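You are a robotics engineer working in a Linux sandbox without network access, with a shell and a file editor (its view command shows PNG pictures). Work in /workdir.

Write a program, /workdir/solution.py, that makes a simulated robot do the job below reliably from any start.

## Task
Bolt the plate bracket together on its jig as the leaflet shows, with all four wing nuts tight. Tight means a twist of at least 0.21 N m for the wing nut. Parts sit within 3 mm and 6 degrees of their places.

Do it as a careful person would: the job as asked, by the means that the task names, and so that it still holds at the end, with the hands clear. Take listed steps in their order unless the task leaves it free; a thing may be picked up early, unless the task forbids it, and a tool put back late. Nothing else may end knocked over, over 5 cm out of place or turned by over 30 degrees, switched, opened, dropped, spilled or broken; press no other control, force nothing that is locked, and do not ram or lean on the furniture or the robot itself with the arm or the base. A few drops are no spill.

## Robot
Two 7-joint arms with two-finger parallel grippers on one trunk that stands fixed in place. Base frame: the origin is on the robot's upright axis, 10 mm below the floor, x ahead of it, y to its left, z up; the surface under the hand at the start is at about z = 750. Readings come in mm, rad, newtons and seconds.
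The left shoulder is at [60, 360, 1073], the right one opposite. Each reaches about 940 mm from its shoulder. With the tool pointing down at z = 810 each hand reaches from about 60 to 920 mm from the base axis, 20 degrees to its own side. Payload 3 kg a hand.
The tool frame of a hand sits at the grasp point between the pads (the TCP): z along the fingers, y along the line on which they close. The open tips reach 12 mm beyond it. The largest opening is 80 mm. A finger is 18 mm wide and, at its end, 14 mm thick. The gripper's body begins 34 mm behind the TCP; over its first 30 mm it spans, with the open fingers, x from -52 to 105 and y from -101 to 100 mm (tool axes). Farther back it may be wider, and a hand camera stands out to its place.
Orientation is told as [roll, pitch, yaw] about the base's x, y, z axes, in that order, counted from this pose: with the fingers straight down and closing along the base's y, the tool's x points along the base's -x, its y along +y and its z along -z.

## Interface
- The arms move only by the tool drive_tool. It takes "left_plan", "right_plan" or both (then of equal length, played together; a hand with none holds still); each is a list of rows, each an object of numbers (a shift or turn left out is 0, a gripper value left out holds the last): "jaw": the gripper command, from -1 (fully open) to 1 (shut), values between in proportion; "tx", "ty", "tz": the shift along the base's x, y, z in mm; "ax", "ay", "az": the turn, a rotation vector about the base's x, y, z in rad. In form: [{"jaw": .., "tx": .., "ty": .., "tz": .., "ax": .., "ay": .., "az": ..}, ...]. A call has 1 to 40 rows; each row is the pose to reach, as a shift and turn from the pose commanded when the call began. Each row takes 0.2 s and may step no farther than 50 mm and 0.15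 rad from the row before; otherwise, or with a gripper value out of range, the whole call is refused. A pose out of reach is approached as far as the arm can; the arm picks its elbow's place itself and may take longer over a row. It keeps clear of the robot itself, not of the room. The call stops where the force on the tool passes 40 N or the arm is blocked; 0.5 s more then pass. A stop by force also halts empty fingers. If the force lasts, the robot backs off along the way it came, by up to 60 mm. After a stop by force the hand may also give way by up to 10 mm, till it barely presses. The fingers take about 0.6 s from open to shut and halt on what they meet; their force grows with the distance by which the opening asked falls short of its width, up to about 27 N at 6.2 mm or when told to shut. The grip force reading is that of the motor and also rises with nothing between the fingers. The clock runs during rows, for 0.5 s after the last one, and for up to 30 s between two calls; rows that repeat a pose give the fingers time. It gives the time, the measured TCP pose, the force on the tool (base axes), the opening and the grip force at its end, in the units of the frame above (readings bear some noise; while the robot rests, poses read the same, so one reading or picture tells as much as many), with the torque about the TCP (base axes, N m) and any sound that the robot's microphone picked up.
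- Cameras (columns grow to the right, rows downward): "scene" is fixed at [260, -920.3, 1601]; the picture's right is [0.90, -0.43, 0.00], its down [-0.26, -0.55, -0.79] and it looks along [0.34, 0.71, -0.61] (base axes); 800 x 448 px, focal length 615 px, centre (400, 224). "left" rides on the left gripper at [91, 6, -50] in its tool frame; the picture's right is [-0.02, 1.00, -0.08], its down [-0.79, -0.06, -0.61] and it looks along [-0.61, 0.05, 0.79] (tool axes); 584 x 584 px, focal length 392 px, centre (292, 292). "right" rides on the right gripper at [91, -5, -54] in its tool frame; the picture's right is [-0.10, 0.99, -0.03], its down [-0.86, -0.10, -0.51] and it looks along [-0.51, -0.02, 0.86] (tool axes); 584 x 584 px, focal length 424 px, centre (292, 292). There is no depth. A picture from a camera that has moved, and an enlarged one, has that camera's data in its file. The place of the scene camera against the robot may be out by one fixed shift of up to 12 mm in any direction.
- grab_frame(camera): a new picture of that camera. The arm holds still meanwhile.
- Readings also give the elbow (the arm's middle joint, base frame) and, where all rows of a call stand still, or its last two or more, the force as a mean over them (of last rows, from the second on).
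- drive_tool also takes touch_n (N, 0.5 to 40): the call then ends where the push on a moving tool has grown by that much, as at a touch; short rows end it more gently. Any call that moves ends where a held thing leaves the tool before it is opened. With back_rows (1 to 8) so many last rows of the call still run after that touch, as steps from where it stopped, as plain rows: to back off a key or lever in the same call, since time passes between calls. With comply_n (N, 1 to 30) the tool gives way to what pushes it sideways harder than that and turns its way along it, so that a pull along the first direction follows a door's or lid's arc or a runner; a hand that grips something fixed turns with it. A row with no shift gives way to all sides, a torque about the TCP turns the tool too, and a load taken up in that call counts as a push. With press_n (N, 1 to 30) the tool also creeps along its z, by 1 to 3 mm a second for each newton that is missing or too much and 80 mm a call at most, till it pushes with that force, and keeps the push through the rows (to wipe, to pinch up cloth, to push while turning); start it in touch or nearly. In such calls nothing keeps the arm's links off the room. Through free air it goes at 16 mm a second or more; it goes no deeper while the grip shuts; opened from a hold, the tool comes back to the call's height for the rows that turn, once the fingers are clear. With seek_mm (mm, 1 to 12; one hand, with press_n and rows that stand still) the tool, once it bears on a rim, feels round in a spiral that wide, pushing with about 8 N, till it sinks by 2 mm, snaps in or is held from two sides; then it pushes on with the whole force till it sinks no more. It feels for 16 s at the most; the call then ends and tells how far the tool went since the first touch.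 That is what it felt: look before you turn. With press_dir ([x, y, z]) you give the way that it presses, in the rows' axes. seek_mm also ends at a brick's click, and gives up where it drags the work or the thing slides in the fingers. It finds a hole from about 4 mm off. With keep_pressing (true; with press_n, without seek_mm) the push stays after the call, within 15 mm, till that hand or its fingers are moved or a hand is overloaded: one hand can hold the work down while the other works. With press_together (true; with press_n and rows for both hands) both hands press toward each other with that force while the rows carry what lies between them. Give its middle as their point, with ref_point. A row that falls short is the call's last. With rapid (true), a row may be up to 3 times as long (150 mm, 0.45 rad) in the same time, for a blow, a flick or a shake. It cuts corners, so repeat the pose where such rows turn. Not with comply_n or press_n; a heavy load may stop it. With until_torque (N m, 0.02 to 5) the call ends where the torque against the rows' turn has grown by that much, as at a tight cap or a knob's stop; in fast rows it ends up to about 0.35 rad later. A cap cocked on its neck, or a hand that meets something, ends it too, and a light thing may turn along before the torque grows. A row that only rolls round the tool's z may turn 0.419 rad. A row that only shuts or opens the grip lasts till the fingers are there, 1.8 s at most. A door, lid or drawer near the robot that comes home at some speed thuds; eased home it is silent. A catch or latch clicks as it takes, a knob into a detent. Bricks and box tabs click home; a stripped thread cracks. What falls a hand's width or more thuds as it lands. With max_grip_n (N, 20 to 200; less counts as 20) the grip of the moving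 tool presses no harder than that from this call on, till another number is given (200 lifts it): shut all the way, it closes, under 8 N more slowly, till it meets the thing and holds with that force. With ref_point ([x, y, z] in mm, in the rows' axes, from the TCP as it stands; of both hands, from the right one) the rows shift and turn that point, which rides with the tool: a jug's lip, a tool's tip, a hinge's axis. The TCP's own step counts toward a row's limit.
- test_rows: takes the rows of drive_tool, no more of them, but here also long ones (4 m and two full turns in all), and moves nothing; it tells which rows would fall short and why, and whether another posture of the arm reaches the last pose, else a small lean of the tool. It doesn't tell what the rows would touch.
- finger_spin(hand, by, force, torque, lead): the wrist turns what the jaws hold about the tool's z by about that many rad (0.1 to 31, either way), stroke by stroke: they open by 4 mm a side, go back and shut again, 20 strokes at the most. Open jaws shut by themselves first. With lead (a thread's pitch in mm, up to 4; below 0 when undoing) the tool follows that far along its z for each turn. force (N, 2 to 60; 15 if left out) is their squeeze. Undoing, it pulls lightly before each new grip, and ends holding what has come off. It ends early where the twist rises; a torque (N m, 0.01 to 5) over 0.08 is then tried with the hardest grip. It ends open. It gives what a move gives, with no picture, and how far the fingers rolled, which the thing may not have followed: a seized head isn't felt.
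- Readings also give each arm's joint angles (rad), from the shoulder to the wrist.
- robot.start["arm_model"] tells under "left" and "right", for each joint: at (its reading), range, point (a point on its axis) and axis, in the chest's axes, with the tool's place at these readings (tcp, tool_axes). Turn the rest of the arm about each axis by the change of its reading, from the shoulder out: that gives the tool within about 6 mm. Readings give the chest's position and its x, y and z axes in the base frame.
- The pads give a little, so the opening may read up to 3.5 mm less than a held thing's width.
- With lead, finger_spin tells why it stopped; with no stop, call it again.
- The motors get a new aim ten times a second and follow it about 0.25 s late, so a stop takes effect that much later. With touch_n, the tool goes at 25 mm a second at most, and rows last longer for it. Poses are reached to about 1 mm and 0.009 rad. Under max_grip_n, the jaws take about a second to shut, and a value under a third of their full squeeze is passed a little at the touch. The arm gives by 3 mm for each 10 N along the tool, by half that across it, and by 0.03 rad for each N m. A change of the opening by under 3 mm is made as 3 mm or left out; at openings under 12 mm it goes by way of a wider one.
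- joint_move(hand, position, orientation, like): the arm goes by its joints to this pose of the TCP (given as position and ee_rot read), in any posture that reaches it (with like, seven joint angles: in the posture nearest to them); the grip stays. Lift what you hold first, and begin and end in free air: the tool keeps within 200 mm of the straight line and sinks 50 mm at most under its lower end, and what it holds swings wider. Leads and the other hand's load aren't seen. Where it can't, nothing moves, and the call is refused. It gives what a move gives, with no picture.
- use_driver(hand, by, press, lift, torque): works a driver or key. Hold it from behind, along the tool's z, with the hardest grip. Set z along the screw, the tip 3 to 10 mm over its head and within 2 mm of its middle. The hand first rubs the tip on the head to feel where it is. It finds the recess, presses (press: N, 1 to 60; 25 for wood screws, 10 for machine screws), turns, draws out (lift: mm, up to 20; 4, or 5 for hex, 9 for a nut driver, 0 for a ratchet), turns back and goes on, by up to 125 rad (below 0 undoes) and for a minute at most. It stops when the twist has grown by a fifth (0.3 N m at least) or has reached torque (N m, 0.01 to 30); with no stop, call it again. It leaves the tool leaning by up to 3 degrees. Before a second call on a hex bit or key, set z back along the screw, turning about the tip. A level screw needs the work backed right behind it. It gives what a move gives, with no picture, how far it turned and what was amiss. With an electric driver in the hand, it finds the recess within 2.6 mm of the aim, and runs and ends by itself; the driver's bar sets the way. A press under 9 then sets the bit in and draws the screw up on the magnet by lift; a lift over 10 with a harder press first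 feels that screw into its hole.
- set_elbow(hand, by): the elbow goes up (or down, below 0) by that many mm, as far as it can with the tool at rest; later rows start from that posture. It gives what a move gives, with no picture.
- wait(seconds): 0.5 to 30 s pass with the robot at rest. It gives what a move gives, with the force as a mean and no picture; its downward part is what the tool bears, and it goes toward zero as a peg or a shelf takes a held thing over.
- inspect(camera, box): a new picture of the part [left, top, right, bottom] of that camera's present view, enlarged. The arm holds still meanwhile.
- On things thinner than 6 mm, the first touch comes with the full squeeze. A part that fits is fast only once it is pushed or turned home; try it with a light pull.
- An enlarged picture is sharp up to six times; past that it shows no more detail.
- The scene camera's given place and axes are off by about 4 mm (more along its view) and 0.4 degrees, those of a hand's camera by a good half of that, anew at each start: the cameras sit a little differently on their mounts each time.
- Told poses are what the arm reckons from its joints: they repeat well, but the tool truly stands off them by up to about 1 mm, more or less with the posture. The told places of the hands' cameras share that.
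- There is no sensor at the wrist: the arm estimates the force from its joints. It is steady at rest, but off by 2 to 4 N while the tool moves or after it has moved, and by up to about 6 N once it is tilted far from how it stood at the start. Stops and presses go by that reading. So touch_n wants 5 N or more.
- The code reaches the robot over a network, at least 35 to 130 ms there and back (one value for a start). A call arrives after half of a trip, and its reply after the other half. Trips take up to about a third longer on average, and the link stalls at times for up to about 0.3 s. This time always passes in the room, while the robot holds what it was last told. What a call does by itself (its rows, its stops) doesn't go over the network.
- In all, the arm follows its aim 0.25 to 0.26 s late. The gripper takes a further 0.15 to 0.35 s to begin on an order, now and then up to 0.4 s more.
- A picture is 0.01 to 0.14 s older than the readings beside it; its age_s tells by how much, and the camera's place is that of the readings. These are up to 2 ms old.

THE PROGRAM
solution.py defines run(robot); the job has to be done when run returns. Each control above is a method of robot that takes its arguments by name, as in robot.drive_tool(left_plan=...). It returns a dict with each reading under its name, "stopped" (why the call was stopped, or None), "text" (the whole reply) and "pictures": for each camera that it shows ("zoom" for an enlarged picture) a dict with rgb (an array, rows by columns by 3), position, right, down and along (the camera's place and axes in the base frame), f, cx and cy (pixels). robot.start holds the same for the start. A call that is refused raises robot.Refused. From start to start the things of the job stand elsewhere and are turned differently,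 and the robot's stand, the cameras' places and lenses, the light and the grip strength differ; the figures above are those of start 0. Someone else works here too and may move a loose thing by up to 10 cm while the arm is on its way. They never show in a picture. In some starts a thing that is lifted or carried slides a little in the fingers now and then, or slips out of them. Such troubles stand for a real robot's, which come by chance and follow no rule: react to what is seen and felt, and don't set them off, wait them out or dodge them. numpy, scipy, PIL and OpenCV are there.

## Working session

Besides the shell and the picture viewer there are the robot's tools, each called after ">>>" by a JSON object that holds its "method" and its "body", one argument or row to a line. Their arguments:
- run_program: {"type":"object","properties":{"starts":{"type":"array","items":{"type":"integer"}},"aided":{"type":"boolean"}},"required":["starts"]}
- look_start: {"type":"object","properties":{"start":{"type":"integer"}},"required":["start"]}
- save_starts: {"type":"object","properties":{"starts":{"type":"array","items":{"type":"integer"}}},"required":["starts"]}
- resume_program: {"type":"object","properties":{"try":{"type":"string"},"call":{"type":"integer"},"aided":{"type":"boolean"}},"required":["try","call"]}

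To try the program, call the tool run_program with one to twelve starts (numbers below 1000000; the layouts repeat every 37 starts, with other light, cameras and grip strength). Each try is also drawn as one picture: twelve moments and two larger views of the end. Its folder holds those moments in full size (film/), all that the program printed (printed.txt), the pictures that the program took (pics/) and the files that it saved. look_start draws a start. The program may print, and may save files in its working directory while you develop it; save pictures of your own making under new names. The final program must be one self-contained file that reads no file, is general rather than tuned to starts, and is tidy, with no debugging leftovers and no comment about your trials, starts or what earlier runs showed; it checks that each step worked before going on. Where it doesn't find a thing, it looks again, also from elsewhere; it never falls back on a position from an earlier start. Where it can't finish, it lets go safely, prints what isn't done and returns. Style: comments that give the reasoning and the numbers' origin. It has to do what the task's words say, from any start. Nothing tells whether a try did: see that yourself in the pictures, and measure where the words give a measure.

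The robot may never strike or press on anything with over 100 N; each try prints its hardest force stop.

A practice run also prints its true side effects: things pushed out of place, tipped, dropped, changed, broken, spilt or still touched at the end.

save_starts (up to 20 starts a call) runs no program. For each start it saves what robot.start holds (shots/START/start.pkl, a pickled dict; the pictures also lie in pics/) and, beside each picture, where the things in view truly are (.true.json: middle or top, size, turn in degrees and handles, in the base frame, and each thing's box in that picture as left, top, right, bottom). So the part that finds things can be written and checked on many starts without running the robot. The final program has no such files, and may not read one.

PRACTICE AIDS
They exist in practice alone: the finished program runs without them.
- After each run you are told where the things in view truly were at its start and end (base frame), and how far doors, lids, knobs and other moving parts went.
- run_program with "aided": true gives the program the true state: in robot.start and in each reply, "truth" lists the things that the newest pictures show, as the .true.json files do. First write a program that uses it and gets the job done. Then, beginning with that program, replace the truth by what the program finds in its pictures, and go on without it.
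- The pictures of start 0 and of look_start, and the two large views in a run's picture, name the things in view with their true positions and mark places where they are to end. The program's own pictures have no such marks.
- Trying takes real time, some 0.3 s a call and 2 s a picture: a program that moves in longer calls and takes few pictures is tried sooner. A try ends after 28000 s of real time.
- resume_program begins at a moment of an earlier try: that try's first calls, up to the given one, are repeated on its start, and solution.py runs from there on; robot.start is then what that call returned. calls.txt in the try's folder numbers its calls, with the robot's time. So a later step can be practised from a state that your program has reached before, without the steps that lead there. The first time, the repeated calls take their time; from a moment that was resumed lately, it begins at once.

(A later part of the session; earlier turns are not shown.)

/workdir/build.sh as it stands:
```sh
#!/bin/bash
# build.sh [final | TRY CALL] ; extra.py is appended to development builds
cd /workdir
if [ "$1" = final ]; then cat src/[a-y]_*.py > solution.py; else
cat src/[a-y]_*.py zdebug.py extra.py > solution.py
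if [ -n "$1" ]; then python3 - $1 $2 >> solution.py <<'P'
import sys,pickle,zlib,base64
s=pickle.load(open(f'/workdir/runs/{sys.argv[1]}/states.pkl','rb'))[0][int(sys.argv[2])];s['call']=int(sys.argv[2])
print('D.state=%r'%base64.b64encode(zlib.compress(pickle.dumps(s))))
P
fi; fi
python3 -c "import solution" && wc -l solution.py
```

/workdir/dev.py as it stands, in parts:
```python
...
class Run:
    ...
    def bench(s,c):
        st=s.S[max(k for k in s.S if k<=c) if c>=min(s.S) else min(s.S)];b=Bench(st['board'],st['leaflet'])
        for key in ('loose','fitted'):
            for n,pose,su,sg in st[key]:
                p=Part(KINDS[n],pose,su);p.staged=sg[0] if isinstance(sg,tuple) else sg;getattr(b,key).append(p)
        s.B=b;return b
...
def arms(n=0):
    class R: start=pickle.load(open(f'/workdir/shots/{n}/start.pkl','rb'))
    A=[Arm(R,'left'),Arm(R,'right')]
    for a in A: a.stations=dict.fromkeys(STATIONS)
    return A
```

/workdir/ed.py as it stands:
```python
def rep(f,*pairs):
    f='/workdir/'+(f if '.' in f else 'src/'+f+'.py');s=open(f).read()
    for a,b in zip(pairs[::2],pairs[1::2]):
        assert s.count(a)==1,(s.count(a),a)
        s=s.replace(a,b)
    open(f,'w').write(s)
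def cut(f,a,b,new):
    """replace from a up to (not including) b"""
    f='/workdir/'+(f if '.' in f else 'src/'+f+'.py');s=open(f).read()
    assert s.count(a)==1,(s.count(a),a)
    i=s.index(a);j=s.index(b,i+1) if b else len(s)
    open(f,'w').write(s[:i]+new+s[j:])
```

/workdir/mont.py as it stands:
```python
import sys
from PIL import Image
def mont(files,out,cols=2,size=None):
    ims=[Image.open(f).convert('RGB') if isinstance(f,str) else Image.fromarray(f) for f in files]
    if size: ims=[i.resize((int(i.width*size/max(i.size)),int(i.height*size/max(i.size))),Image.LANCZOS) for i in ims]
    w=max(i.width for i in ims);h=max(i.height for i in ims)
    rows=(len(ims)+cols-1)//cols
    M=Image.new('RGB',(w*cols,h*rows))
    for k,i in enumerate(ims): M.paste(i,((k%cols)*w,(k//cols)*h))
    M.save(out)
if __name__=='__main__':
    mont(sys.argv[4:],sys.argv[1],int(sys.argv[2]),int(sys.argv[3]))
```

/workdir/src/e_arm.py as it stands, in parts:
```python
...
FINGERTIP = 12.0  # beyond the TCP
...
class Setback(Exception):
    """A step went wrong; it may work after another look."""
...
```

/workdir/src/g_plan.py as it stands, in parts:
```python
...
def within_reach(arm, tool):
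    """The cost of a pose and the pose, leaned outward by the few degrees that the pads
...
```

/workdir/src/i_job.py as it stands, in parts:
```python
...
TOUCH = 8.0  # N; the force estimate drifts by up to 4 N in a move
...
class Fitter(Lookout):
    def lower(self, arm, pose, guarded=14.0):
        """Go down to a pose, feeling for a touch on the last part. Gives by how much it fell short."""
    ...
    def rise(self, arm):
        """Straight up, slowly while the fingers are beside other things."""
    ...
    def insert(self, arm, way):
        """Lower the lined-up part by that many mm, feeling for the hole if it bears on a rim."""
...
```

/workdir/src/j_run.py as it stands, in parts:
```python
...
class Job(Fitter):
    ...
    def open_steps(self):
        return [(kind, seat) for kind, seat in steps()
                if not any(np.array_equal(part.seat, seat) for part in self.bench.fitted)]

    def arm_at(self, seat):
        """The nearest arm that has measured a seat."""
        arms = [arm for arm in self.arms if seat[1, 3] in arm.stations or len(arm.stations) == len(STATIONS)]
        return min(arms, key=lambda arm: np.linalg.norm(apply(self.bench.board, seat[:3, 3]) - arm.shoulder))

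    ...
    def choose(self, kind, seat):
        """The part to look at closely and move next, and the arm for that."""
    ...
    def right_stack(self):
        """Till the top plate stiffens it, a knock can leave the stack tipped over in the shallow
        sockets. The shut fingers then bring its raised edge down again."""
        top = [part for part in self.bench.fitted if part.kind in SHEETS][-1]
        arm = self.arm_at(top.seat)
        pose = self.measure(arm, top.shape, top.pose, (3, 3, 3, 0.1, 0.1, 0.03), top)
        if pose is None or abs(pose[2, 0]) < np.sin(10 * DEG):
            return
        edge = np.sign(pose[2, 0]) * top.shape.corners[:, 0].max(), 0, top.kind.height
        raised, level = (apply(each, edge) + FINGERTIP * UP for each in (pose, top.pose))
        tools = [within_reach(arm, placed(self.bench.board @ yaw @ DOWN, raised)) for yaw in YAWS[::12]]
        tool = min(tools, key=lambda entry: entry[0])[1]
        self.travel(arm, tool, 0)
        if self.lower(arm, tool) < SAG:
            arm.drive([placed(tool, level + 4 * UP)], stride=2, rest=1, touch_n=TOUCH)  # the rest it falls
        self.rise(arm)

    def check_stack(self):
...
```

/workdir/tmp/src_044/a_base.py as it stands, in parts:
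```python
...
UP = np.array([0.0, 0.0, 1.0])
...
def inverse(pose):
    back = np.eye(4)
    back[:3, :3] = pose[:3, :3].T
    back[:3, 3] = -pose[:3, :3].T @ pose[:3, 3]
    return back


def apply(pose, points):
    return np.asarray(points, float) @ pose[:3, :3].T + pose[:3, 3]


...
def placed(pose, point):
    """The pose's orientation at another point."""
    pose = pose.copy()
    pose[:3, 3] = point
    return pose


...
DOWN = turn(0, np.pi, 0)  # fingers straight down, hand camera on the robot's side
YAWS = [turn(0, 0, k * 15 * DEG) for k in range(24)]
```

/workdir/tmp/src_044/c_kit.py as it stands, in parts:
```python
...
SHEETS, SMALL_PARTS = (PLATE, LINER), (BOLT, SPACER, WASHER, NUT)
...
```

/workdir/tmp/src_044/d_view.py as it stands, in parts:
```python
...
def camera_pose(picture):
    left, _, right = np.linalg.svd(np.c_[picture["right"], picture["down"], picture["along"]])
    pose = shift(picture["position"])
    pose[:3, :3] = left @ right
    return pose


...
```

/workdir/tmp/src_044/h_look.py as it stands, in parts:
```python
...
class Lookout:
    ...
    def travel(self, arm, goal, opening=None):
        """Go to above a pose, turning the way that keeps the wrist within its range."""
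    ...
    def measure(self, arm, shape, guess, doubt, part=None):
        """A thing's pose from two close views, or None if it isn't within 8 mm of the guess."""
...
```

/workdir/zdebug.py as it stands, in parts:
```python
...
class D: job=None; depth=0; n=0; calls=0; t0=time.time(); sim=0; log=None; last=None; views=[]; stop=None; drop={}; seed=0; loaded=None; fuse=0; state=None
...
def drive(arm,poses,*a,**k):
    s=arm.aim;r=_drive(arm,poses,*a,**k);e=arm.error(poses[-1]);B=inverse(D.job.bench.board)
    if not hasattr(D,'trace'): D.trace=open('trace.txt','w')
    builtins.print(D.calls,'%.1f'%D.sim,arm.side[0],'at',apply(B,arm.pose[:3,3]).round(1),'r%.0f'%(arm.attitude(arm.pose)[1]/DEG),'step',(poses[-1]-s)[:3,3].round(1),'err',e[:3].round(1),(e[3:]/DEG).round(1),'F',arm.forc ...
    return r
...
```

View /workdir/tmp/m.png

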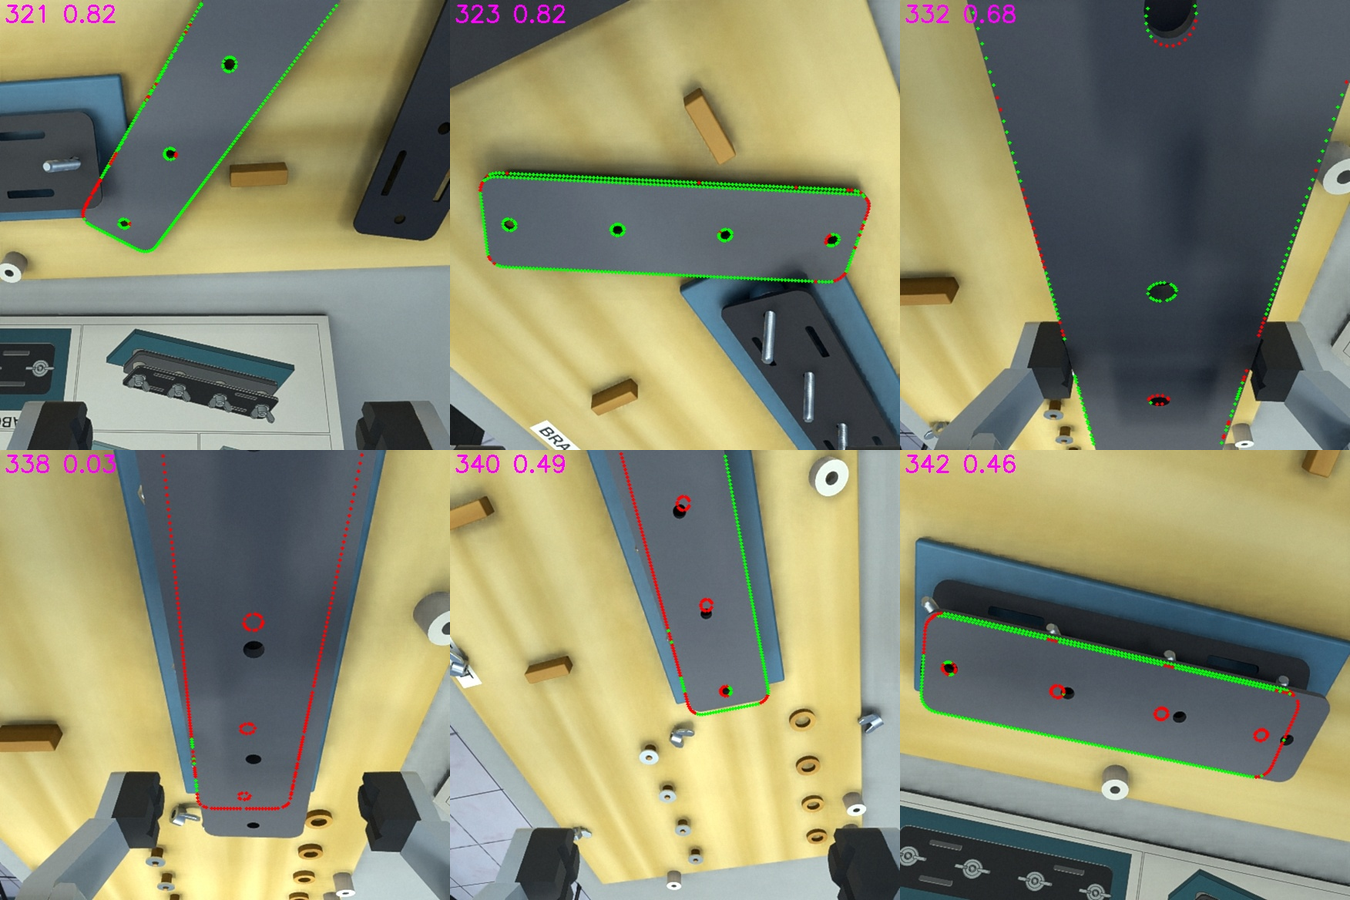

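```bash
cd /workdir && cat zdebug.py | head -120; cat > extra.py <<'E'
D.stop=lambda j,k,s: True
def snap(j,n):
    r=j.arms[0].robot;p=r.start['pictures'].get('scene') or D.__dict__.get('scn') or r.grab_frame(camera='scene')['pictures']['scene'];D.scn=p
    c=apply(inverse(camera_pose(p)),apply(j.bench.board,(0,-40,25)));u=p['f']*c[:2]/c[2]+(p['cx'],p['cy'])
    z=r.inspect(camera='scene',box=[int(u[0]-66),int(u[1]-37),int(u[0]+66),int(u[1]+37)])['pictures']['zoom']
    cv2.imwrite('s_%s.jpg'%n,z['rgb'][...,::-1])
def adv(self):
        top = [part for part in self.bench.fitted if part.kind in SHEETS][-1]
        arm = self.arm_at(top.seat)
        pose = self.measure(arm, top.shape, top.pose, (3, 3, 3, 0.1, 0.1, 0.03), top)
        edge = np.sign(pose[2, 0]) * top.shape.corners[:, 0].max(), 0, top.kind.height
        raised, level = (apply(each, edge) + FINGERTIP * UP for each in (pose, top.pose))
        tools = [within_reach(arm, placed(self.bench.board @ yaw @ DOWN, raised)) for yaw in YAWS[::12]]
        tool = min(tools, key=lambda entry: entry[0])[1]
        self.travel(arm, tool, 0)
        self.lower(arm, tool);snap(self,0)
        arm.drive([placed(tool, level + 4 * UP)], stride=2, rest=1, touch_n=TOUCH);snap(self,1)
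        arm.drive([placed(tool, level - 1 * UP)], stride=2, rest=1, touch_n=TOUCH);snap(self,2)
        arm.drive([placed(tool, level - 4 * UP)], stride=2, rest=1, touch_n=TOUCH);snap(self,3)
        self.rise(arm);snap(self,4)
        pose = self.measure(arm, top.shape, top.pose, (3, 3, 3, 0.1, 0.1, 0.03), top)
        self.choose(*self.open_steps()[0])
Job.advance=adv
E
./build.sh 044_start195 302
```

```text
# ---- development aids (not part of the final program) ----
import pickle, time, traceback, builtins, base64, zlib
np.set_printoptions(suppress=True, linewidth=220, precision=2)
class D: job=None; depth=0; n=0; calls=0; t0=time.time(); sim=0; log=None; last=None; views=[]; stop=None; drop={}; seed=0; loaded=None; fuse=0; state=None
def log(*a):
    if D.log is None: D.log=open('log.txt','w')
    builtins.print('%4d %6.1f'%(D.calls,D.sim),'  '*D.depth,*a,file=D.log,flush=True)
def print(*a):
    log('!!',*a)
    if not str(a[0]).startswith('Trying'): builtins.print('[%d]'%D.calls,*a)
def bd(p):
    q=inverse(D.job.bench.board)@p
    return '%s t%.1f y%.1f'%(q[:3,3],tilt(q)/DEG,heading(q[:,0])/DEG)
def tl(arm,p):
    l,r=arm.attitude(p);return '%s %s lean%.0f roll%.0f'%(arm.side[0].upper(),apply(inverse(D.job.bench.board),p[:3,3]),np.linalg.norm(l)/DEG,r/DEG)
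def dbg(v,items,name=''):
    im=v.rgb.copy()
    for sh,pose in items:
        P,s,o=v.edge_offsets(sh,pose,0.3)
        for p,k in zip(v.project(P),o):
            cv2.circle(im,(int((p[0]-.5)*16),int((p[1]-.5)*16)),28,(0,255,0) if abs(k)<max(.22,.9*v.pixel_size(pose[:3,3])) else (255,0,0),-1,cv2.LINE_AA,4)
    cv2.putText(im,f'{v.call} {name}',(5,28),0,1,(255,0,255),2);cv2.imwrite(f'd{v.call:04d}.jpg',im[...,::-1])
class Spy:
    def __init__(s,r): D.rng=np.random.default_rng(int(abs(r.start['left_position'][0]*1000+sum(p['f'] for p in r.start['pictures'].values())*77))+D.seed);s.r=r;s.start=r.start;s.Refused=r.Refused
    def __getattr__(s,n):
        def f(**k):
            key='left_plan' if 'left_plan' in k else 'right_plan';arm=D.job and D.job.arms[key=='right_plan'];r=None
            if n=='drive_tool' and arm.load and set(k)=={key} and arm.width>1 and 'jaw' not in k[key][0]:
                if D.loaded is not arm.grip: D.loaded=arm.grip;D.fuse=D.rng.integers(3,32) if D.rng.random()<D.drop.get(arm.load.kind.name,0) else 9999
                if D.fuse<len(k[key]) and 'start_nut' not in [e.name for e in traceback.extract_stack()]:
                    rows=k[key][:D.fuse+3];rows[max(0,D.fuse-2)]['jaw']=1-max(arm.width+12,20)/40;D.calls+=2;D.fuse=9999
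                    s.r.drive_tool(**{key:rows});r=s.r.drive_tool(**{key:[{'jaw':1},{'jaw':1}]});r['stopped']='INJECTED'
                D.fuse-=len(k[key])
            if r is None: D.calls+=1;r=getattr(s.r,n)(**k)
            D.sim=r.get('time_s',D.sim)
            opts={a:b for a,b in k.items() if not a.endswith('_plan')}
            if n not in ('inspect','grab_frame') and (set(opts)-{'touch_n'} or r['stopped'] or 'sound' in r['text']):
                side=k.get('hand') or ('left' if 'left_plan' in k else 'right')
                log('.',n,opts,'F',r.get(side+'_wrist_force'),'T',r.get(side+'_torque'),'w',r.get(side+'_width'),'at',apply(inverse(D.job.bench.board),r.get(side+'_position',[0,0,0])),[l[:110] for l in r['text'].split('\n') if not l.startswith(('left_','right_','chest','time_s')) and 'joints allow' not in l] or '')
            return r
        return f
def spy(cls,name,after=None,before=None):
    f=getattr(cls,name)
    def g(*a,**k):
        if before: log(name,before(*a,**k))
        D.depth+=1;t=time.process_time()
        try: r=f(*a,**k)
        finally: D.depth-=1
        if after:
            s=after(r,*a,**k)
            if s is not None: log(name,'->',s,'(%.1fs)'%(time.process_time()-t))
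        return r
    setattr(cls,name,g)
_fit=fit
def fit(views,shape,guess,doubt,reach=2.0):
    r=_fit(views,shape,guess,doubt,reach)
    for v in views:
        if hasattr(v,'fits') and (len(views)>1 or r[1]>v.fits.get(id(shape),(0,0,-1))[2]): v.fits[id(shape)]=(shape,v.base@inverse(v.pose)@r[0],r[1])
    return r
def flush(keep=0):
    while len(D.views)>keep:
        v=D.views.pop(0);F=sorted(v.fits.values(),key=lambda e:-e[2]);v.screens=v.screens[:2]
        dbg(v,[e[:2] for k,e in enumerate(F) if k==0 or e[2]>.5],' '.join('%.2f'%e[2] for e in F))
        POSES[v.call]=(v.focal,v.centre,v.pose,[p for s,p in v.screens],[e[1] for e in F])
POSES={}
def _look(v,*a):
    v.call=D.calls;v.fits={};v.base=v.pose;D.views.append(v);flush(5)
def sup(): return [round(float(e[2]),2) for e in D.views[-1].fits.values()]
def mv(m): return 'none' if m.grip is None else '%s %s at %s cost %.2f grip %.2f %s'%(m.use,m.part.kind.name,bd(m.part.pose),m.cost,m.grip.cost,tl(m.grip.arm,m.grip.tool))
def _hold(s,arm,*a): D.hold=arm.hold;return 'w %.1f'%arm.width
spy(Arm,'look',_look)
spy(Arm,'settle_at',lambda r,a,p,*v:'%s %s'%(a.error(p)[:3],a.error(p)[3:]/DEG))
spy(Bench,'identify',lambda r,b,v,p,k:'%s %s %s'%(apply(inverse(b.board),p),r and r.kind.name+' '+bd(r.pose),sup()))
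spy(Bench,'identify_sheet',lambda r,*a:r and '%s %s %.2f'%(r.kind.name,bd(r.pose),r.support))
spy(Planner,'move',lambda r,*a:mv(r))
spy(Planner,'nudge',lambda r,*a:'none' if r is None else '%s %s way %s'%(tl(r.arm,r.tool),r.press,r.way@D.job.bench.board[:3,:3]))
spy(Lookout,'see_jig',lambda r,s,arm:'%s %s %s'%(arm.side,bd(r),sup()))
spy(Lookout,'measure',lambda r,s,arm,*a,**k:'%s %s %s'%(arm.side,None if r is None else bd(r),sup()))
spy(Lookout,'calibrate',lambda r,s,arm,*a:'%s %s %s'%(r,arm.correction[:3,3],rotvec(arm.correction)*1000))
spy(Lookout,'survey',lambda r,s,*a:[k.name for k in s.bench.missing(SHEETS+SMALL_PARTS)],lambda *a:'')
spy(Fitter,'pick',lambda r,s,p,g:'w %.1f hold %s'%(g.arm.width,g.arm.hold[:3,3]),lambda s,p,g:'')
spy(Fitter,'check_hold',lambda r,s,arm,*a:'%s %s %s'%(apply(arm.hold,arm.load.shape.middle)-apply(D.hold,arm.load.shape.middle),rotvec(arm.hold@inverse(D.hold))/DEG,sup()),_hold)
spy(Fitter,'lower',lambda r,s,arm,p,*a:'%.2f %s'%(r,tl(arm,p)))
spy(Fitter,'line_up',lambda r,s,pl,arm:'part at %s %s'%(bd(arm.pose@arm.hold),sup()))
spy(Fitter,'fit',lambda r,*a:'%s %s'%([bd(e[1]) for e in D.views[-1].fits.values()],sup()))
spy(Fitter,'stroke',lambda r,s,arm,nut,*a:'%s seen %s %s now %s'%(r,[bd(e[1]) for e in D.views[-1].fits.values()],sup(),bd(nut.pose)))
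spy(Fitter,'note_fitted',lambda r,s,p,seat:'%s %d real %.0f'%(p.kind.name,len(s.bench.fitted),time.time()-D.t0))
_drive=Arm.drive
def drive(arm,poses,*a,**k):
    s=arm.aim;r=_drive(arm,poses,*a,**k);e=arm.error(poses[-1]);B=inverse(D.job.bench.board)
    if not hasattr(D,'trace'): D.trace=open('trace.txt','w')
    builtins.print(D.calls,'%.1f'%D.sim,arm.side[0],'at',apply(B,arm.pose[:3,3]).round(1),'r%.0f'%(arm.attitude(arm.pose)[1]/DEG),'step',(poses[-1]-s)[:3,3].round(1),'err',e[:3].round(1),(e[3:]/DEG).round(1),'F',arm.force,arm.torque[2],'w',arm.width,'q',arm.joints.round(1),'STOP' if r else '',file=D.trace,flush=True)
    return r
Arm.drive=drive
KINDS={k.name:k for k in SHEETS+SMALL_PARTS}
def snapshot(j):
    b=j.bench;P=lambda L:[(p.kind.name,p.pose,p.support,(p.staged,p.seat)) for p in L]
    return dict(board=b.board,leaflet=b.fixtures[1][1],loose=P(b.loose),fitted=P(b.fitted),arms=[(a.correction,a.stations,a.aim,a.mount,a in j.out) for a in j.arms])
def restore(j,s):
    j.bench=Bench(s['board'],s['leaflet'])
    for key in ('loose','fitted'):
        for n,pose,su,st in s[key]:
            p=Part(KINDS[n],pose,su);p.staged,p.seat=st if isinstance(st,tuple) else (st,list(_steps())[len(j.bench.fitted)][1] if key=='fitted' else None);getattr(j.bench,key).append(p)
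    j.out=set();j.bench.searched=True
    for a,e in zip(j.arms,s['arms']):
        a.correction,a.stations,a.aim,a.mount,o=e
        a.easy_posture=np.array([0.2,-0.1,0.1,2.2,0,1,0.3])
        if o: j.out.add(a)
STATES={}
def _choose(j,kind=NUT,seat=np.eye(4)):
    STATES[D.calls]=snapshot(j)
    if D.stop and D.stop(j,kind,seat): raise SystemExit
    return '%s %s'%(kind.name,seat[1:3,3])
spy(Job,'choose',None,_choose)
spy(Job,'tighten',None,_choose)
spy(Job,'check_stack',None,lambda *a:'')
spy(Job,'__init__',lambda r,j,*a:setattr(D,'job',j))
_run=run;_steps=steps
2313 solution.py
```

>>> {"method": "resume_program", "body": {
  "try": "044_start195",
  "call": 302,
  "aided": true
}}

```text
start 195: the program ran to its end; ended at 631 s after 29 calls; force stops 0; side effects: none; picture: runs/048_start195/film.png
truly, at the start (base frame, mm): slim bracket plate middle [609.0, 149.0, 760.0], turned 87.0 degrees; grey felt liner middle [710.0, 348.0, 761.0], turned 155.0 degrees; slim bracket plate middle [722.0, 453.0, 760.0], turned 167.0 degrees; long bolt middle [541.0, 79.0, 764.0], turned -51.0 degrees; white spacer middle [823.0, -151.0, 753.0], turned 63.0 degrees; wide washer middle [650.0, -24.0, 756.0], turned 69.0 degrees; long bolt middle [770.0, -63.0, 764.0], turned -179.0 degrees; white spacer middle [818.0, -203.0, 753.0], turned -117.0 degrees; wide washer middle [648.0, -81.0, 756.0], turned 104.0 degrees; long bolt middle [667.0, 32.0, 764.0], turned -121.0 degrees; white spacer middle [829.0, 154.0, 753.0], turned 4.0 degrees; wide washer middle [645.0, -139.0, 756.0], turned 99.0 degrees; long bolt middle [693.0, -61.0, 764.0], turned -32.0 degrees; white spacer middle [601.0, -238.0, 753.0], turned 82.0 degrees; wide washer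 middle [642.0, -197.0, 756.0], turned 90.0 degrees; wing nut middle [521.0, -120.0, 751.0], turned -12.0 degrees
truly, at the end (base frame, mm): slim bracket plate middle [743.0, 142.0, 768.0], turned 87.0 degrees; grey felt liner middle [727.0, 307.0, 759.0], turned 140.0 degrees; slim bracket plate middle [722.0, 453.0, 760.0], turned 167.0 degrees; long bolt middle [742.0, 113.0, 782.0], turned -95.0 degrees; white spacer middle [823.0, -151.0, 753.0], turned 63.0 degrees; wide washer middle [650.0, -24.0, 756.0], turned 69.0 degrees; long bolt middle [748.0, 232.0, 782.0], turned 147.0 degrees; white spacer middle [818.0, -203.0, 753.0], turned -117.0 degrees; wide washer middle [648.0, -81.0, 756.0], turned 104.0 degrees; long bolt middle [739.0, 53.0, 782.0], turned -154.0 degrees; white spacer middle [830.0, 154.0, 753.0], turned 4.0 degrees; wide washer middle [645.0, -139.0, 756.0], turned 99.0 degrees; long bolt middle [745.0, 173.0, 782.0], turned -33.0 degrees; white spacer middle [601.0, -238.0, 753.0], turned 82.0 degrees; wide washer middle [642.0, -197.0, 756.0], turned 90.0 degrees; wing nut middle [523.0, -120.0, 751.0], turned -12.0 degrees
[331] fitted 5 real 49 MB 292
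```

```bash
cd /workdir && R=runs/048_start195; W=170 ./lg 048 195 300 400; ./tr 048 195 310 330; python3 - <<'E'
import cv2,numpy as np
I=[cv2.resize(cv2.imread(f'/workdir/runs/048_start195/s_{k}.jpg'),(600,336)) for k in (0,1,2,4)]
cv2.imwrite('/workdir/tmp/m.png',np.vstack([np.hstack(I[:2]),np.hstack(I[2:])]))
E
```

```text
306 see_jig -> left [0.2 -1.1 0. ] t0.0 y0.1 [0.69]
309 see_jig -> right [-0.6 0.6 -0. ] t0.0 y0.1 [0.93]
314 measure -> left [-6.1 -3.0 27.39] t34.8 y-0.4 [0.65]
317 lower -> -0.1 L [15.1 -3.2 57.85] lean0 roll15
331 measure -> left [-1.0 -0.8 22.68] t0.4 y0.1 [0.71]
331 !! fitted 5 real 49 MB 292
310 600.3 r at [-269.1 -730.9 260. ] r0 err [0.6 -0.8 -0.1] [0.1 0.1 -0.1] F [1.9 -0.6 -1. ] -0.03 w 69.9 
311 603.8 l at [-35.2 44.9 226.4] r-32 err [-0.5 0.1 0.4] [0.1 0.1 -0.1] F [0.3 -0.5 1.7] 0.1 w 69.9 
313 609.2 l at [-41.3 -30.5 232. ] r64 err [-0.1 0.1 -0.2] [0. 0.2 -0. ] F [0.2 1.5 -0.1] -0.01 w 69.9 
315 614.5 l at [15.9 -3.5 90.4] r15 err [-0.8 0.4 0.6] [-0.2 0.2 -0.1] F [-1. 0.7 -0.2] 0.0 w 0.0 
316 615.5 l at [15.6 -3.2 71.5] r15 err [-0.5 0.1 0.4] [-0.2 0.2 -0.1] F [-2.1 0.1 0.6] -0.12 w 0.0 
317 617.0 l at [15.6 -3.2 57.7] r15 err [-0.5 0.1 0.2] [-0.2 0.2 -0.1] F [-1.2 1.9 0.5] 0.25 w 0.0 
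320 620.1 l at [27.3 -0.2 41.1] r14 err [0.4 -0. 0.4] [-0.2 0.2 -0.1] F [-0.8 0.8 0.3] 0.12 w 0.0 
322 621.5 l at [28.3 -0.5 36.6] r14 err [-0.6 0.4 -0.1] [-0.2 0.2 -0.1] F [0.4 1.3 0.5] 0.33 w 0.0 
324 622.8 l at [28.5 -0.8 34.2] r14 err [-0.8 0.7 -0.7] [-0.2 0.2 -0.1] F [1.3 0.8 2.9] 0.28 w 0.0 
326 624.6 l at [28.3 -0.2 91.2] r14 err [-0.6 0.1 -0.2] [-0.2 0.2 -0.1] F [1.1 2. -2.2] -0.17 w 0.0 
328 627.2 l at [28.2 2.6 226.8] r0 err [-0.6 -0.1 -0. ] [0.2 0.3 -0.3] F [-1.2 3.7 -1.2] -0.02 w 70.2 
330 631.3 l at [33. 138.6 227.6] r-100 err [-0.1 -0.2 -0.2] [0.3 -0.1 -0.1] F [1.1 0. 0.4] 0.18 w 70.2 
```

View /workdir/tmp/m.png

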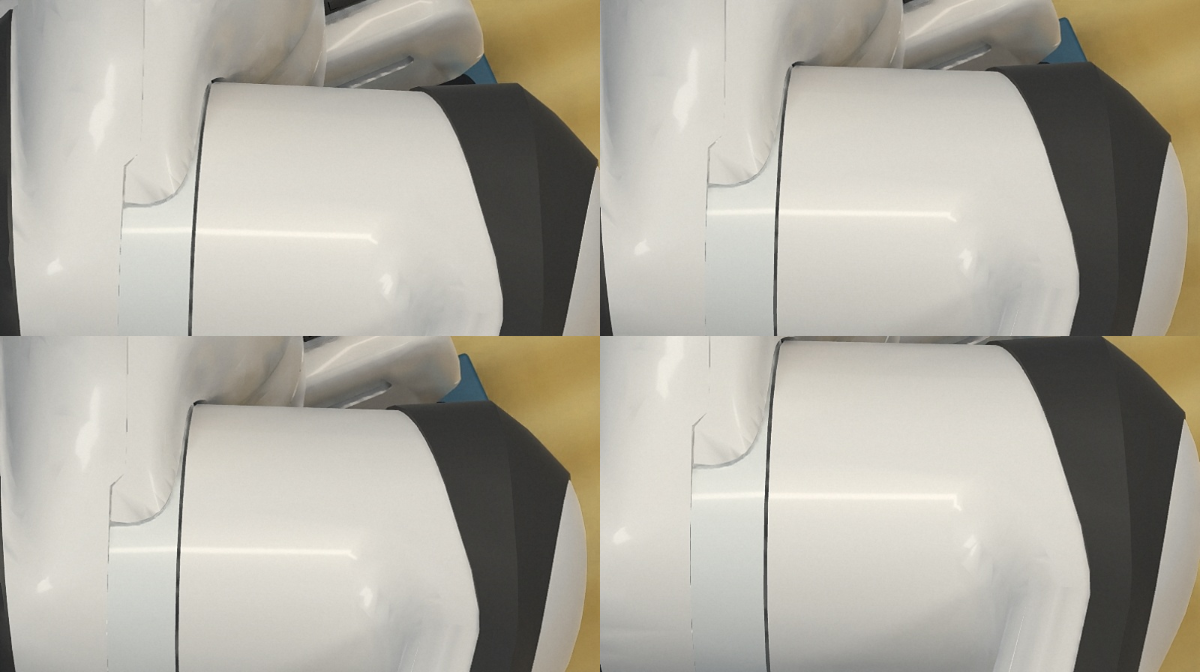

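```bash
cd /workdir && cat > tmp/e.py <<'E'
import sys; sys.path.insert(0,'/workdir')
from ed import *
rep('j_run','''            arm.drive([placed(tool, level + 4 * UP)], stride=2, rest=1, touch_n=TOUCH)  # the rest it falls
        self.rise(arm)
''','''            # A little past level, since the bolts lag by their play in the holes.
            arm.drive([placed(tool, level - 3.5 * UP)], stride=2, rest=3, touch_n=TOUCH)
        raise Setback("the stack had tipped over")
''')
E
python3 tmp/e.py && echo 'D.stop=lambda j,k,s: k is SPACER
_adv=Job.advance
def adv(j):
    if not hasattr(D,"once"): D.once=1;j.check_stack()
    return _adv(j)
Job.advance=adv' > extra.py && ./build.sh 044_start195 302
```

```text
2297 solution.py
```

>>> {"method": "resume_program", "body": {
  "try": "044_start195",
  "call": 302,
  "aided": true
}}

```text
start 195: the program ran to its end; ended at 1278 s after 172 calls; force stops 0; side effects: none; picture: runs/049_start195/film.png
truly, at the start (base frame, mm): slim bracket plate middle [609.0, 149.0, 760.0], turned 87.0 degrees; grey felt liner middle [710.0, 348.0, 761.0], turned 155.0 degrees; slim bracket plate middle [722.0, 453.0, 760.0], turned 167.0 degrees; long bolt middle [541.0, 79.0, 764.0], turned -51.0 degrees; white spacer middle [823.0, -151.0, 753.0], turned 63.0 degrees; wide washer middle [650.0, -24.0, 756.0], turned 69.0 degrees; long bolt middle [770.0, -63.0, 764.0], turned -179.0 degrees; white spacer middle [818.0, -203.0, 753.0], turned -117.0 degrees; wide washer middle [648.0, -81.0, 756.0], turned 104.0 degrees; long bolt middle [667.0, 32.0, 764.0], turned -121.0 degrees; white spacer middle [829.0, 154.0, 753.0], turned 4.0 degrees; wide washer middle [645.0, -139.0, 756.0], turned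 99.0 degrees; long bolt middle [693.0, -61.0, 764.0], turned -32.0 degrees; white spacer middle [601.0, -238.0, 753.0], turned 82.0 degrees; wide washer middle [642.0, -197.0, 756.0], turned 90.0 degrees; wing nut middle [521.0, -120.0, 751.0], turned -12.0 degrees
truly, at the end (base frame, mm): slim bracket plate middle [732.0, 139.0, 774.0], turned 89.0 degrees; grey felt liner middle [744.0, 143.0, 793.0], turned 87.0 degrees; slim bracket plate middle [722.0, 453.0, 760.0], turned 167.0 degrees; white spacer middle [823.0, -151.0, 753.0], turned 63.0 degrees; wide washer middle [650.0, -24.0, 756.0], turned 69.0 degrees; long bolt middle [767.0, 242.0, 765.0], turned 110.0 degrees; white spacer middle [818.0, -203.0, 753.0], turned -117.0 degrees; wide washer middle [648.0, -81.0, 756.0], turned 104.0 degrees; white spacer middle [830.0, 154.0, 753.0], turned 4.0 degrees; wide washer middle [645.0, -139.0, 756.0], turned 99.0 degrees; long bolt middle [729.0, 168.0, 775.0], turned -60.0 degrees; white spacer middle [601.0, -238.0, 753.0], turned 82.0 degrees; wide washer middle [642.0, -197.0, 756.0], turned 90.0 degrees; wing nut middle [523.0, -120.0, 751.0], turned -12.0 degrees; wing nut middle [847.0, -56.0, 743.0], turned -71.0 degrees; wing nut middle [535.0, 117.0, 751.0], turned -131.0 degrees
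[472] Not finished: too many tries have failed. Parts still to fit: {'liner': 1, 'spacer': 4, 'plate': 1, 'washer': 4, 'wing nut': 4}. Wing nuts tight: 0 of 4.
[474] fitted 5 real 725 MB 363
```

```bash
cd /workdir && W=150 ./lg 049 195 300 400 | head -40; echo 'D.stop=lambda j,k,s: k is NUT' > extra.py && ./build.sh 044_start191 475
```

```text
306 see_jig -> left [0.2 -1.2 0. ] t0.0 y0.1 [0.69]
309 see_jig -> right [-0.3 0.4 -0. ] t0.0 y0.1 [0.92]
309 check_stack 
314 measure -> left [-6.2 -2.8 27.2 ] t34.7 y-0.4 [0.66]
317 lower -> -0.1 L [15.1 -2.9 57.6 ] lean0 roll15
318 !! Trying again: the stack had tipped over.
321 see_jig -> left [0.2 -0.8 0. ] t0.0 y0.1 [0.7]
321 check_stack 
327 measure -> left [3.3 2.0 26.75] t22.7 y-0.2 [0.67]
330 lower -> -0.1 L [-21.3 2.1 52.33] lean0 roll15
331 !! Trying again: the stack had tipped over.
334 see_jig -> left [0.0 -1.1 0. ] t0.0 y0.1 [0.69]
334 check_stack 
338 measure -> left [-5.5 1.9 26.08] t33.6 y0.1 [0.68]
341 lower -> 0.4 L [16.1 1.9 56.09] lean0 roll14
342 !! Trying again: the stack had tipped over.
345 see_jig -> left [0.1 -1.1 0. ] t0.0 y0.1 [0.75]
345 check_stack 
349 measure -> left [0.8 -0.3 22.64] t0.5 y0.0 [0.77]
349 choose liner [0. 24.6]
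349 move -> fit liner at [-24.9 162.8 11.49] t1.2 y53.1 cost 1.2 grip 0.4 L [-24.9 162.8 21.62] lean0 roll-35
353 measure -> left [-25.2 162.6 12.67] t1.3 y53.1 [0.89]
353 move -> fit liner at [-25.2 162.6 11.47] t1.3 y53.1 cost 1.2 grip 0.4 L [-25.1 162.6 21.58] lean0 roll-35
357 lower -> -0.2 L [-25.1 162.6 21.58] lean0 roll-35
360 pick -> w 55.4 hold [0.8 -0.0 9.88]
362 check_hold -> [0.0 -0.2 -1.33] [-0.3 -0.0 -0.06] [0.79]
363 line_up -> part at [-0.3 -0.2 59.11] t0.3 y0.1 [0.79]
364 . {'touch_n': 8.0} F [1.6, -0.6, 4.3] T [-0.08, 0.12, 0.03] w 55.4 at [1.5 -0.7 56.18] ['stopped in row 7 (left hand): the force on the tool chang
365 . {'touch_n': 8.0} F [1.4, 0.3, 2.9] T [-0.03, 0.12, 0.12] w 55.4 at [1.0 -0.8 56.38] ['stopped in row 3 (left hand): the force on the tool change
365 lower -> 19.3 L [-0.6 -0.9 37.07] lean1 roll-75
368 fit -> ['[-1.8 -0.2 31.73] t1.7 y0.2'] [0.24]
368 choose liner [0. 24.6]
372 measure -> left None [0.23]
372 !! Trying again: no liner is where one was seen.
375 see_jig -> left [0.7 -0.2 0. ] t0.0 y0.1 [0.64]
375 survey 
379 identify_sheet -> liner [-7.7 -400.5 -5.97] t54.5 y127.4 0.53
383 measure -> left None [0.14]
385 survey -> ['liner']
385 survey 
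2292 solution.py
```

>>> {"method": "resume_program", "body": {
  "try": "044_start191",
  "call": 475,
  "aided": true
}}

```text
start 191: the program ran to its end; ended at 1893 s after 409 calls; force stops 1, the hardest at 40 N; side effects: none; picture: runs/050_start191/film.png
truly, at the start (base frame, mm): slim bracket plate middle [548.0, 213.0, 772.0], turned 88.0 degrees; grey felt liner middle [652.0, 407.0, 773.0], turned 6.0 degrees; slim bracket plate middle [658.0, 524.0, 772.0], turned 12.0 degrees; long bolt middle [784.0, 216.0, 776.0], turned 76.0 degrees; white spacer middle [533.0, -69.0, 764.0], turned 18.0 degrees; wide washer middle [592.0, 42.0, 767.0], turned -107.0 degrees; long bolt middle [761.0, 134.0, 776.0], turned 9.0 degrees; white spacer middle [721.0, -176.0, 764.0], turned 132.0 degrees; wide washer middle [590.0, -16.0, 767.0], turned 97.0 degrees; long bolt middle [638.0, -18.0, 776.0], turned -59.0 degrees; white spacer middle [455.0, -43.0, 764.0], turned -86.0 degrees; wide washer middle [587.0, -74.0, 767.0], turned -97.0 degrees; long bolt middle [688.0, 1.0, 776.0], turned -91.0 degrees; white spacer middle [670.0, -98.0, 764.0], turned 49.0 degrees; wide washer middle [585.0, -132.0, 767.0], turned 84.0 degrees; wing nut middle [478.0, 212.0, 763.0], turned -115.0 degrees
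truly, at the end (base frame, mm): slim bracket plate middle [682.0, 209.0, 780.0], turned 88.0 degrees; grey felt liner middle [683.0, 208.0, 784.0], turned -92.0 degrees; slim bracket plate middle [682.0, 208.0, 804.0], turned -92.0 degrees; long bolt middle [679.0, 118.0, 794.0], turned 28.0 degrees; wide washer middle [686.0, 298.0, 806.0], turned -62.0 degrees; long bolt middle [682.0, 178.0, 794.0], turned -32.0 degrees; white spacer middle [686.0, 298.0, 794.0], turned 162.0 degrees; wide washer middle [680.0, 118.0, 806.0], turned 117.0 degrees; long bolt middle [686.0, 298.0, 794.0], turned -93.0 degrees; wide washer middle [682.0, 178.0, 806.0], turned -78.0 degrees; wide washer middle [684.0, 238.0, 806.0], turned 110.0 degrees; wing nut middle [479.0, 214.0, 762.0], turned -115.0 degrees; wing nut middle [448.0, -115.0, 762.0], turned -30.0 degrees; wing nut middle [438.0, -175.0, 754.0], turned 85.0 degrees; wing nut middle [545.0, 1.0, 762.0], turned 42.0 degrees; bracket jig middle [683.0, 208.0, 767.0], turned -92.0 degrees
[884] fitted 15 real 1810 MB 404
```

```bash
cd /workdir && W=150 ./lg 050 191 470 600 | head -60
```

```text
479 see_jig -> left [-0.4 -0.9 -0. ] t0.0 y-0.0 [0.97]
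482 see_jig -> right [-0.3 -0.4 -0. ] t0.0 y0.1 [0.93]
482 choose washer [90. 48.6]
482 move -> none
486 measure -> right [-53.8 -85.3 -0.39] t0.6 y-9.9 [0.75]
486 move -> none
486 move -> none
486 nudge -> none
486 !! Trying again: the washer can't be moved as it lies.
490 see_jig -> left [0.0 -1.0 0. ] t0.0 y0.0 [0.96]
490 check_stack 
494 measure -> left [-54.1 -84.9 0.23] t1.0 y-29.3 [0.85]
494 choose washer [90. 48.6]
494 move -> none
494 move -> none
494 !! Trying again: no washer was found that can be taken.
497 see_jig -> left [-0.1 -0.8 0. ] t0.0 y0.0 [0.97]
497 check_stack 
497 survey 
497 survey -> ['washer']
497 survey 
500 identify -> [-56.2 -80.4 8.43] washer [-53.2 -84.2 7.14] t50.4 y47.3 [0.74, 0.2]
508 measure -> left None [0.37]
521 identify -> [198.2 -254.2 -0.49] None [0.24, 0.46]
526 identify -> [165.1 151.0 -0.88] None [0.41, 0.36]
537 identify -> [101.7 -389.4 7.21] None [0.25, 0.18]
562 survey -> ['washer']
562 choose washer [90. 48.6]
562 !! Trying again: no washer was found that can be taken.
565 see_jig -> left [-0.3 -0.5 -0. ] t0.0 y-0.0 [0.94]
565 survey 
565 survey -> ['washer']
565 survey 
568 identify -> [-53.8 -85.5 8.44] washer [-53.1 -85.4 7.14] t48.9 y-15.2 [0.79, 0.19]
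572 measure -> left [-53.9 -85.0 0.02] t0.9 y30.1 [0.85]
572 survey -> []
572 choose washer [90. 48.6]
572 move -> none
576 measure -> left [-53.9 -84.9 0.17] t0.8 y30.0 [0.89]
576 move -> none
576 move -> none
576 nudge -> R [-60. -84.9 16.57] lean30 roll137 5 way [-40. 0.0 -0.03]
580 lower -> 0.1 R [-60. -84.9 16.57] lean30 roll137
581 . {'press_n': 5, 'press_dir': [0, 0, -1]} F [4.5, -1.7, 6.4] T [-0.27, -0.05, -0.27] w 0.0 at [-99. -85.2 14.78] 
585 see_jig -> right [-0.2 -0.4 -0. ] t0.0 y0.1 [0.93]
585 survey 
585 survey -> ['washer']
585 survey 
588 identify -> [-59.8 -85.8 8.45] washer [-53.7 -85.9 0.19] t0.8 y-1.9 [0.87, 0.24]
588 survey -> []
588 choose washer [90. 48.6]
588 move -> none
592 measure -> right [-53.7 -85.7 -0.33] t0.8 y-17.6 [0.77]
592 move -> none
592 move -> none
592 nudge -> L [-60.3 -97.9 14.44] lean15 roll22 5 way [-12.0 -38.1 -0. ]
596 lower -> 0.6 L [-60.3 -97.9 14.44] lean15 roll22
597 . {'press_n': 5, 'press_dir': [0, 0, -1]} F [0.0, 5.7, 6.0] T [0.15, 0.02, -0.25] w 0.0 at [-71.5 -134.2 14.11] 
```

```bash
cd /workdir && W=150 ./lg 050 191 597 900 "grep -v -e survey -e see_jig -e choose -e move.-..none" | head -80; R=runs/049_start195; python3 mont.py tmp/m.png 2 500 $R/d0347.jpg $R/d0349.jpg
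```

```text
597 . {'press_n': 5, 'press_dir': [0, 0, -1]} F [0.0, 5.7, 6.0] T [0.15, 0.02, -0.25] w 0.0 at [-71.5 -134.2 14.11] 
601 see_jig -> left [-0.1 -1.0 0. ] t0.0 y0.0 [0.97]
601 survey 
601 survey -> ['washer']
601 survey 
604 identify -> [-57.6 -84.0 8.43] washer [-54.0 -88.1 0.29] t1.6 y-3.3 [0.75, 0.23]
604 survey -> []
604 choose washer [90. 48.6]
604 move -> none
608 measure -> left [-53.8 -87.8 -0.26] t1.1 y-3.9 [0.93]
608 move -> none
608 move -> none
608 nudge -> none
608 !! Trying again: the washer can't be moved as it lies.
611 see_jig -> left [-0.3 -2.2 0. ] t0.0 y0.0 [0.86]
611 check_stack 
615 measure -> left [-53.8 -87.6 -0.17] t1.2 y-18.3 [0.9]
615 choose washer [90. 48.6]
615 move -> none
615 move -> none
615 !! Trying again: no washer was found that can be taken.
618 see_jig -> left [-0.2 -2.1 0. ] t0.0 y-0.0 [0.84]
618 check_stack 
618 survey 
618 survey -> ['washer']
618 survey 
621 identify -> [-57.4 -83.6 8.43] washer [-54.1 -88.1 1.01] t4.2 y0.8 [0.81, 0.22]
621 survey -> []
621 choose washer [90. 48.6]
621 move -> none
625 measure -> left [-54.0 -87.5 0.32] t1.3 y-3.5 [0.88]
625 move -> none
625 move -> none
625 nudge -> L [-61.1 -89.6 14.43] lean15 roll21 5 way [-4.2 -69.8 0.01]
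628 lower -> 0.5 L [-61.1 -89.6 14.43] lean15 roll21
629 . {'press_n': 5, 'press_dir': [0, 0, -1]} F [0.1, 4.4, 5.2] T [0.04, 0.24, -0.09] w 0.0 at [-64.8 -159.0 14.32] 
633 see_jig -> left [-0.5 -1.0 -0. ] t0.0 y-0.0 [0.98]
633 survey 
633 survey -> ['washer']
633 survey 
638 identify -> [-52.9 -101.0 8.45] washer [-52.0 -102.2 6.87] t48.9 y-13.0 [0.82, 0.29]
642 measure -> left [-52.6 -101.7 0.46] t0.7 y34.1 [0.78]
642 survey -> []
642 choose washer [90. 48.6]
642 move -> none
646 measure -> left [-52.3 -101.6 -0.1 ] t1.3 y23.9 [0.87]
646 move -> none
646 move -> none
646 nudge -> L [-64.7 -98.0 18.09] lean30 roll-83 5 way [-64.7 -88.9 -0.03]
649 lower -> -0.0 L [-64.7 -98.0 18.09] lean30 roll-83
650 . {'press_n': 5, 'press_dir': [0, 0, -1]} F [1.8, 6.2, 4.0] T [-0.09, -0.04, -0.28] w 0.0 at [-128.7 -186.0 16.58] 
654 see_jig -> left [-0.2 -1.1 0. ] t0.0 y0.0 [1.0]
654 survey 
654 survey -> ['washer']
654 survey 
657 identify -> [-67.8 -125.9 8.47] None [1.0, 0.33]
682 identify -> [161.3 158.1 -0.74] None [0.23, 0.23]
689 identify -> [27.7 289.5 8.46] None [0.0, 0.01]
702 identify -> [-215.6 -352.1 8.31] wing nut [-219.9 -325.9 6.79] t90.1 y-28.3 [0.21, 0.87]
705 identify -> [96.9 -389.5 7.29] None [0.61, 0.19]
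712 survey -> ['washer']
712 choose washer [90. 48.6]
712 !! Trying again: no washer was found that can be taken.
715 see_jig -> left [-0.3 -0.9 -0. ] t0.0 y0.0 [1.0]
715 survey 
715 survey -> ['washer']
715 survey 
718 identify -> [-67.8 -125.8 8.47] None [1.0, 0.27]
734 identify -> [-45.9 -118.0 9.46] None [0.23, 0.22]
744 identify -> [162.1 158.8 -0.73] None [0.25, 0.2]
751 identify -> [29.3 288.1 8.44] None [0.75, 0.34]
756 identify -> [-221.5 389.0 8.22] None [0.22, 0.18]
772 survey -> ['washer']
772 choose washer [90. 48.6]
772 !! Trying again: no washer was found that can be taken.
775 see_jig -> left [-0.1 -2. 0. ] t0.0 y0.0 [0.85]
775 survey 
775 survey -> ['washer']
775 survey 
778 identify -> [-68.0 -124.1 8.47] None [1.0, 0.33]
```

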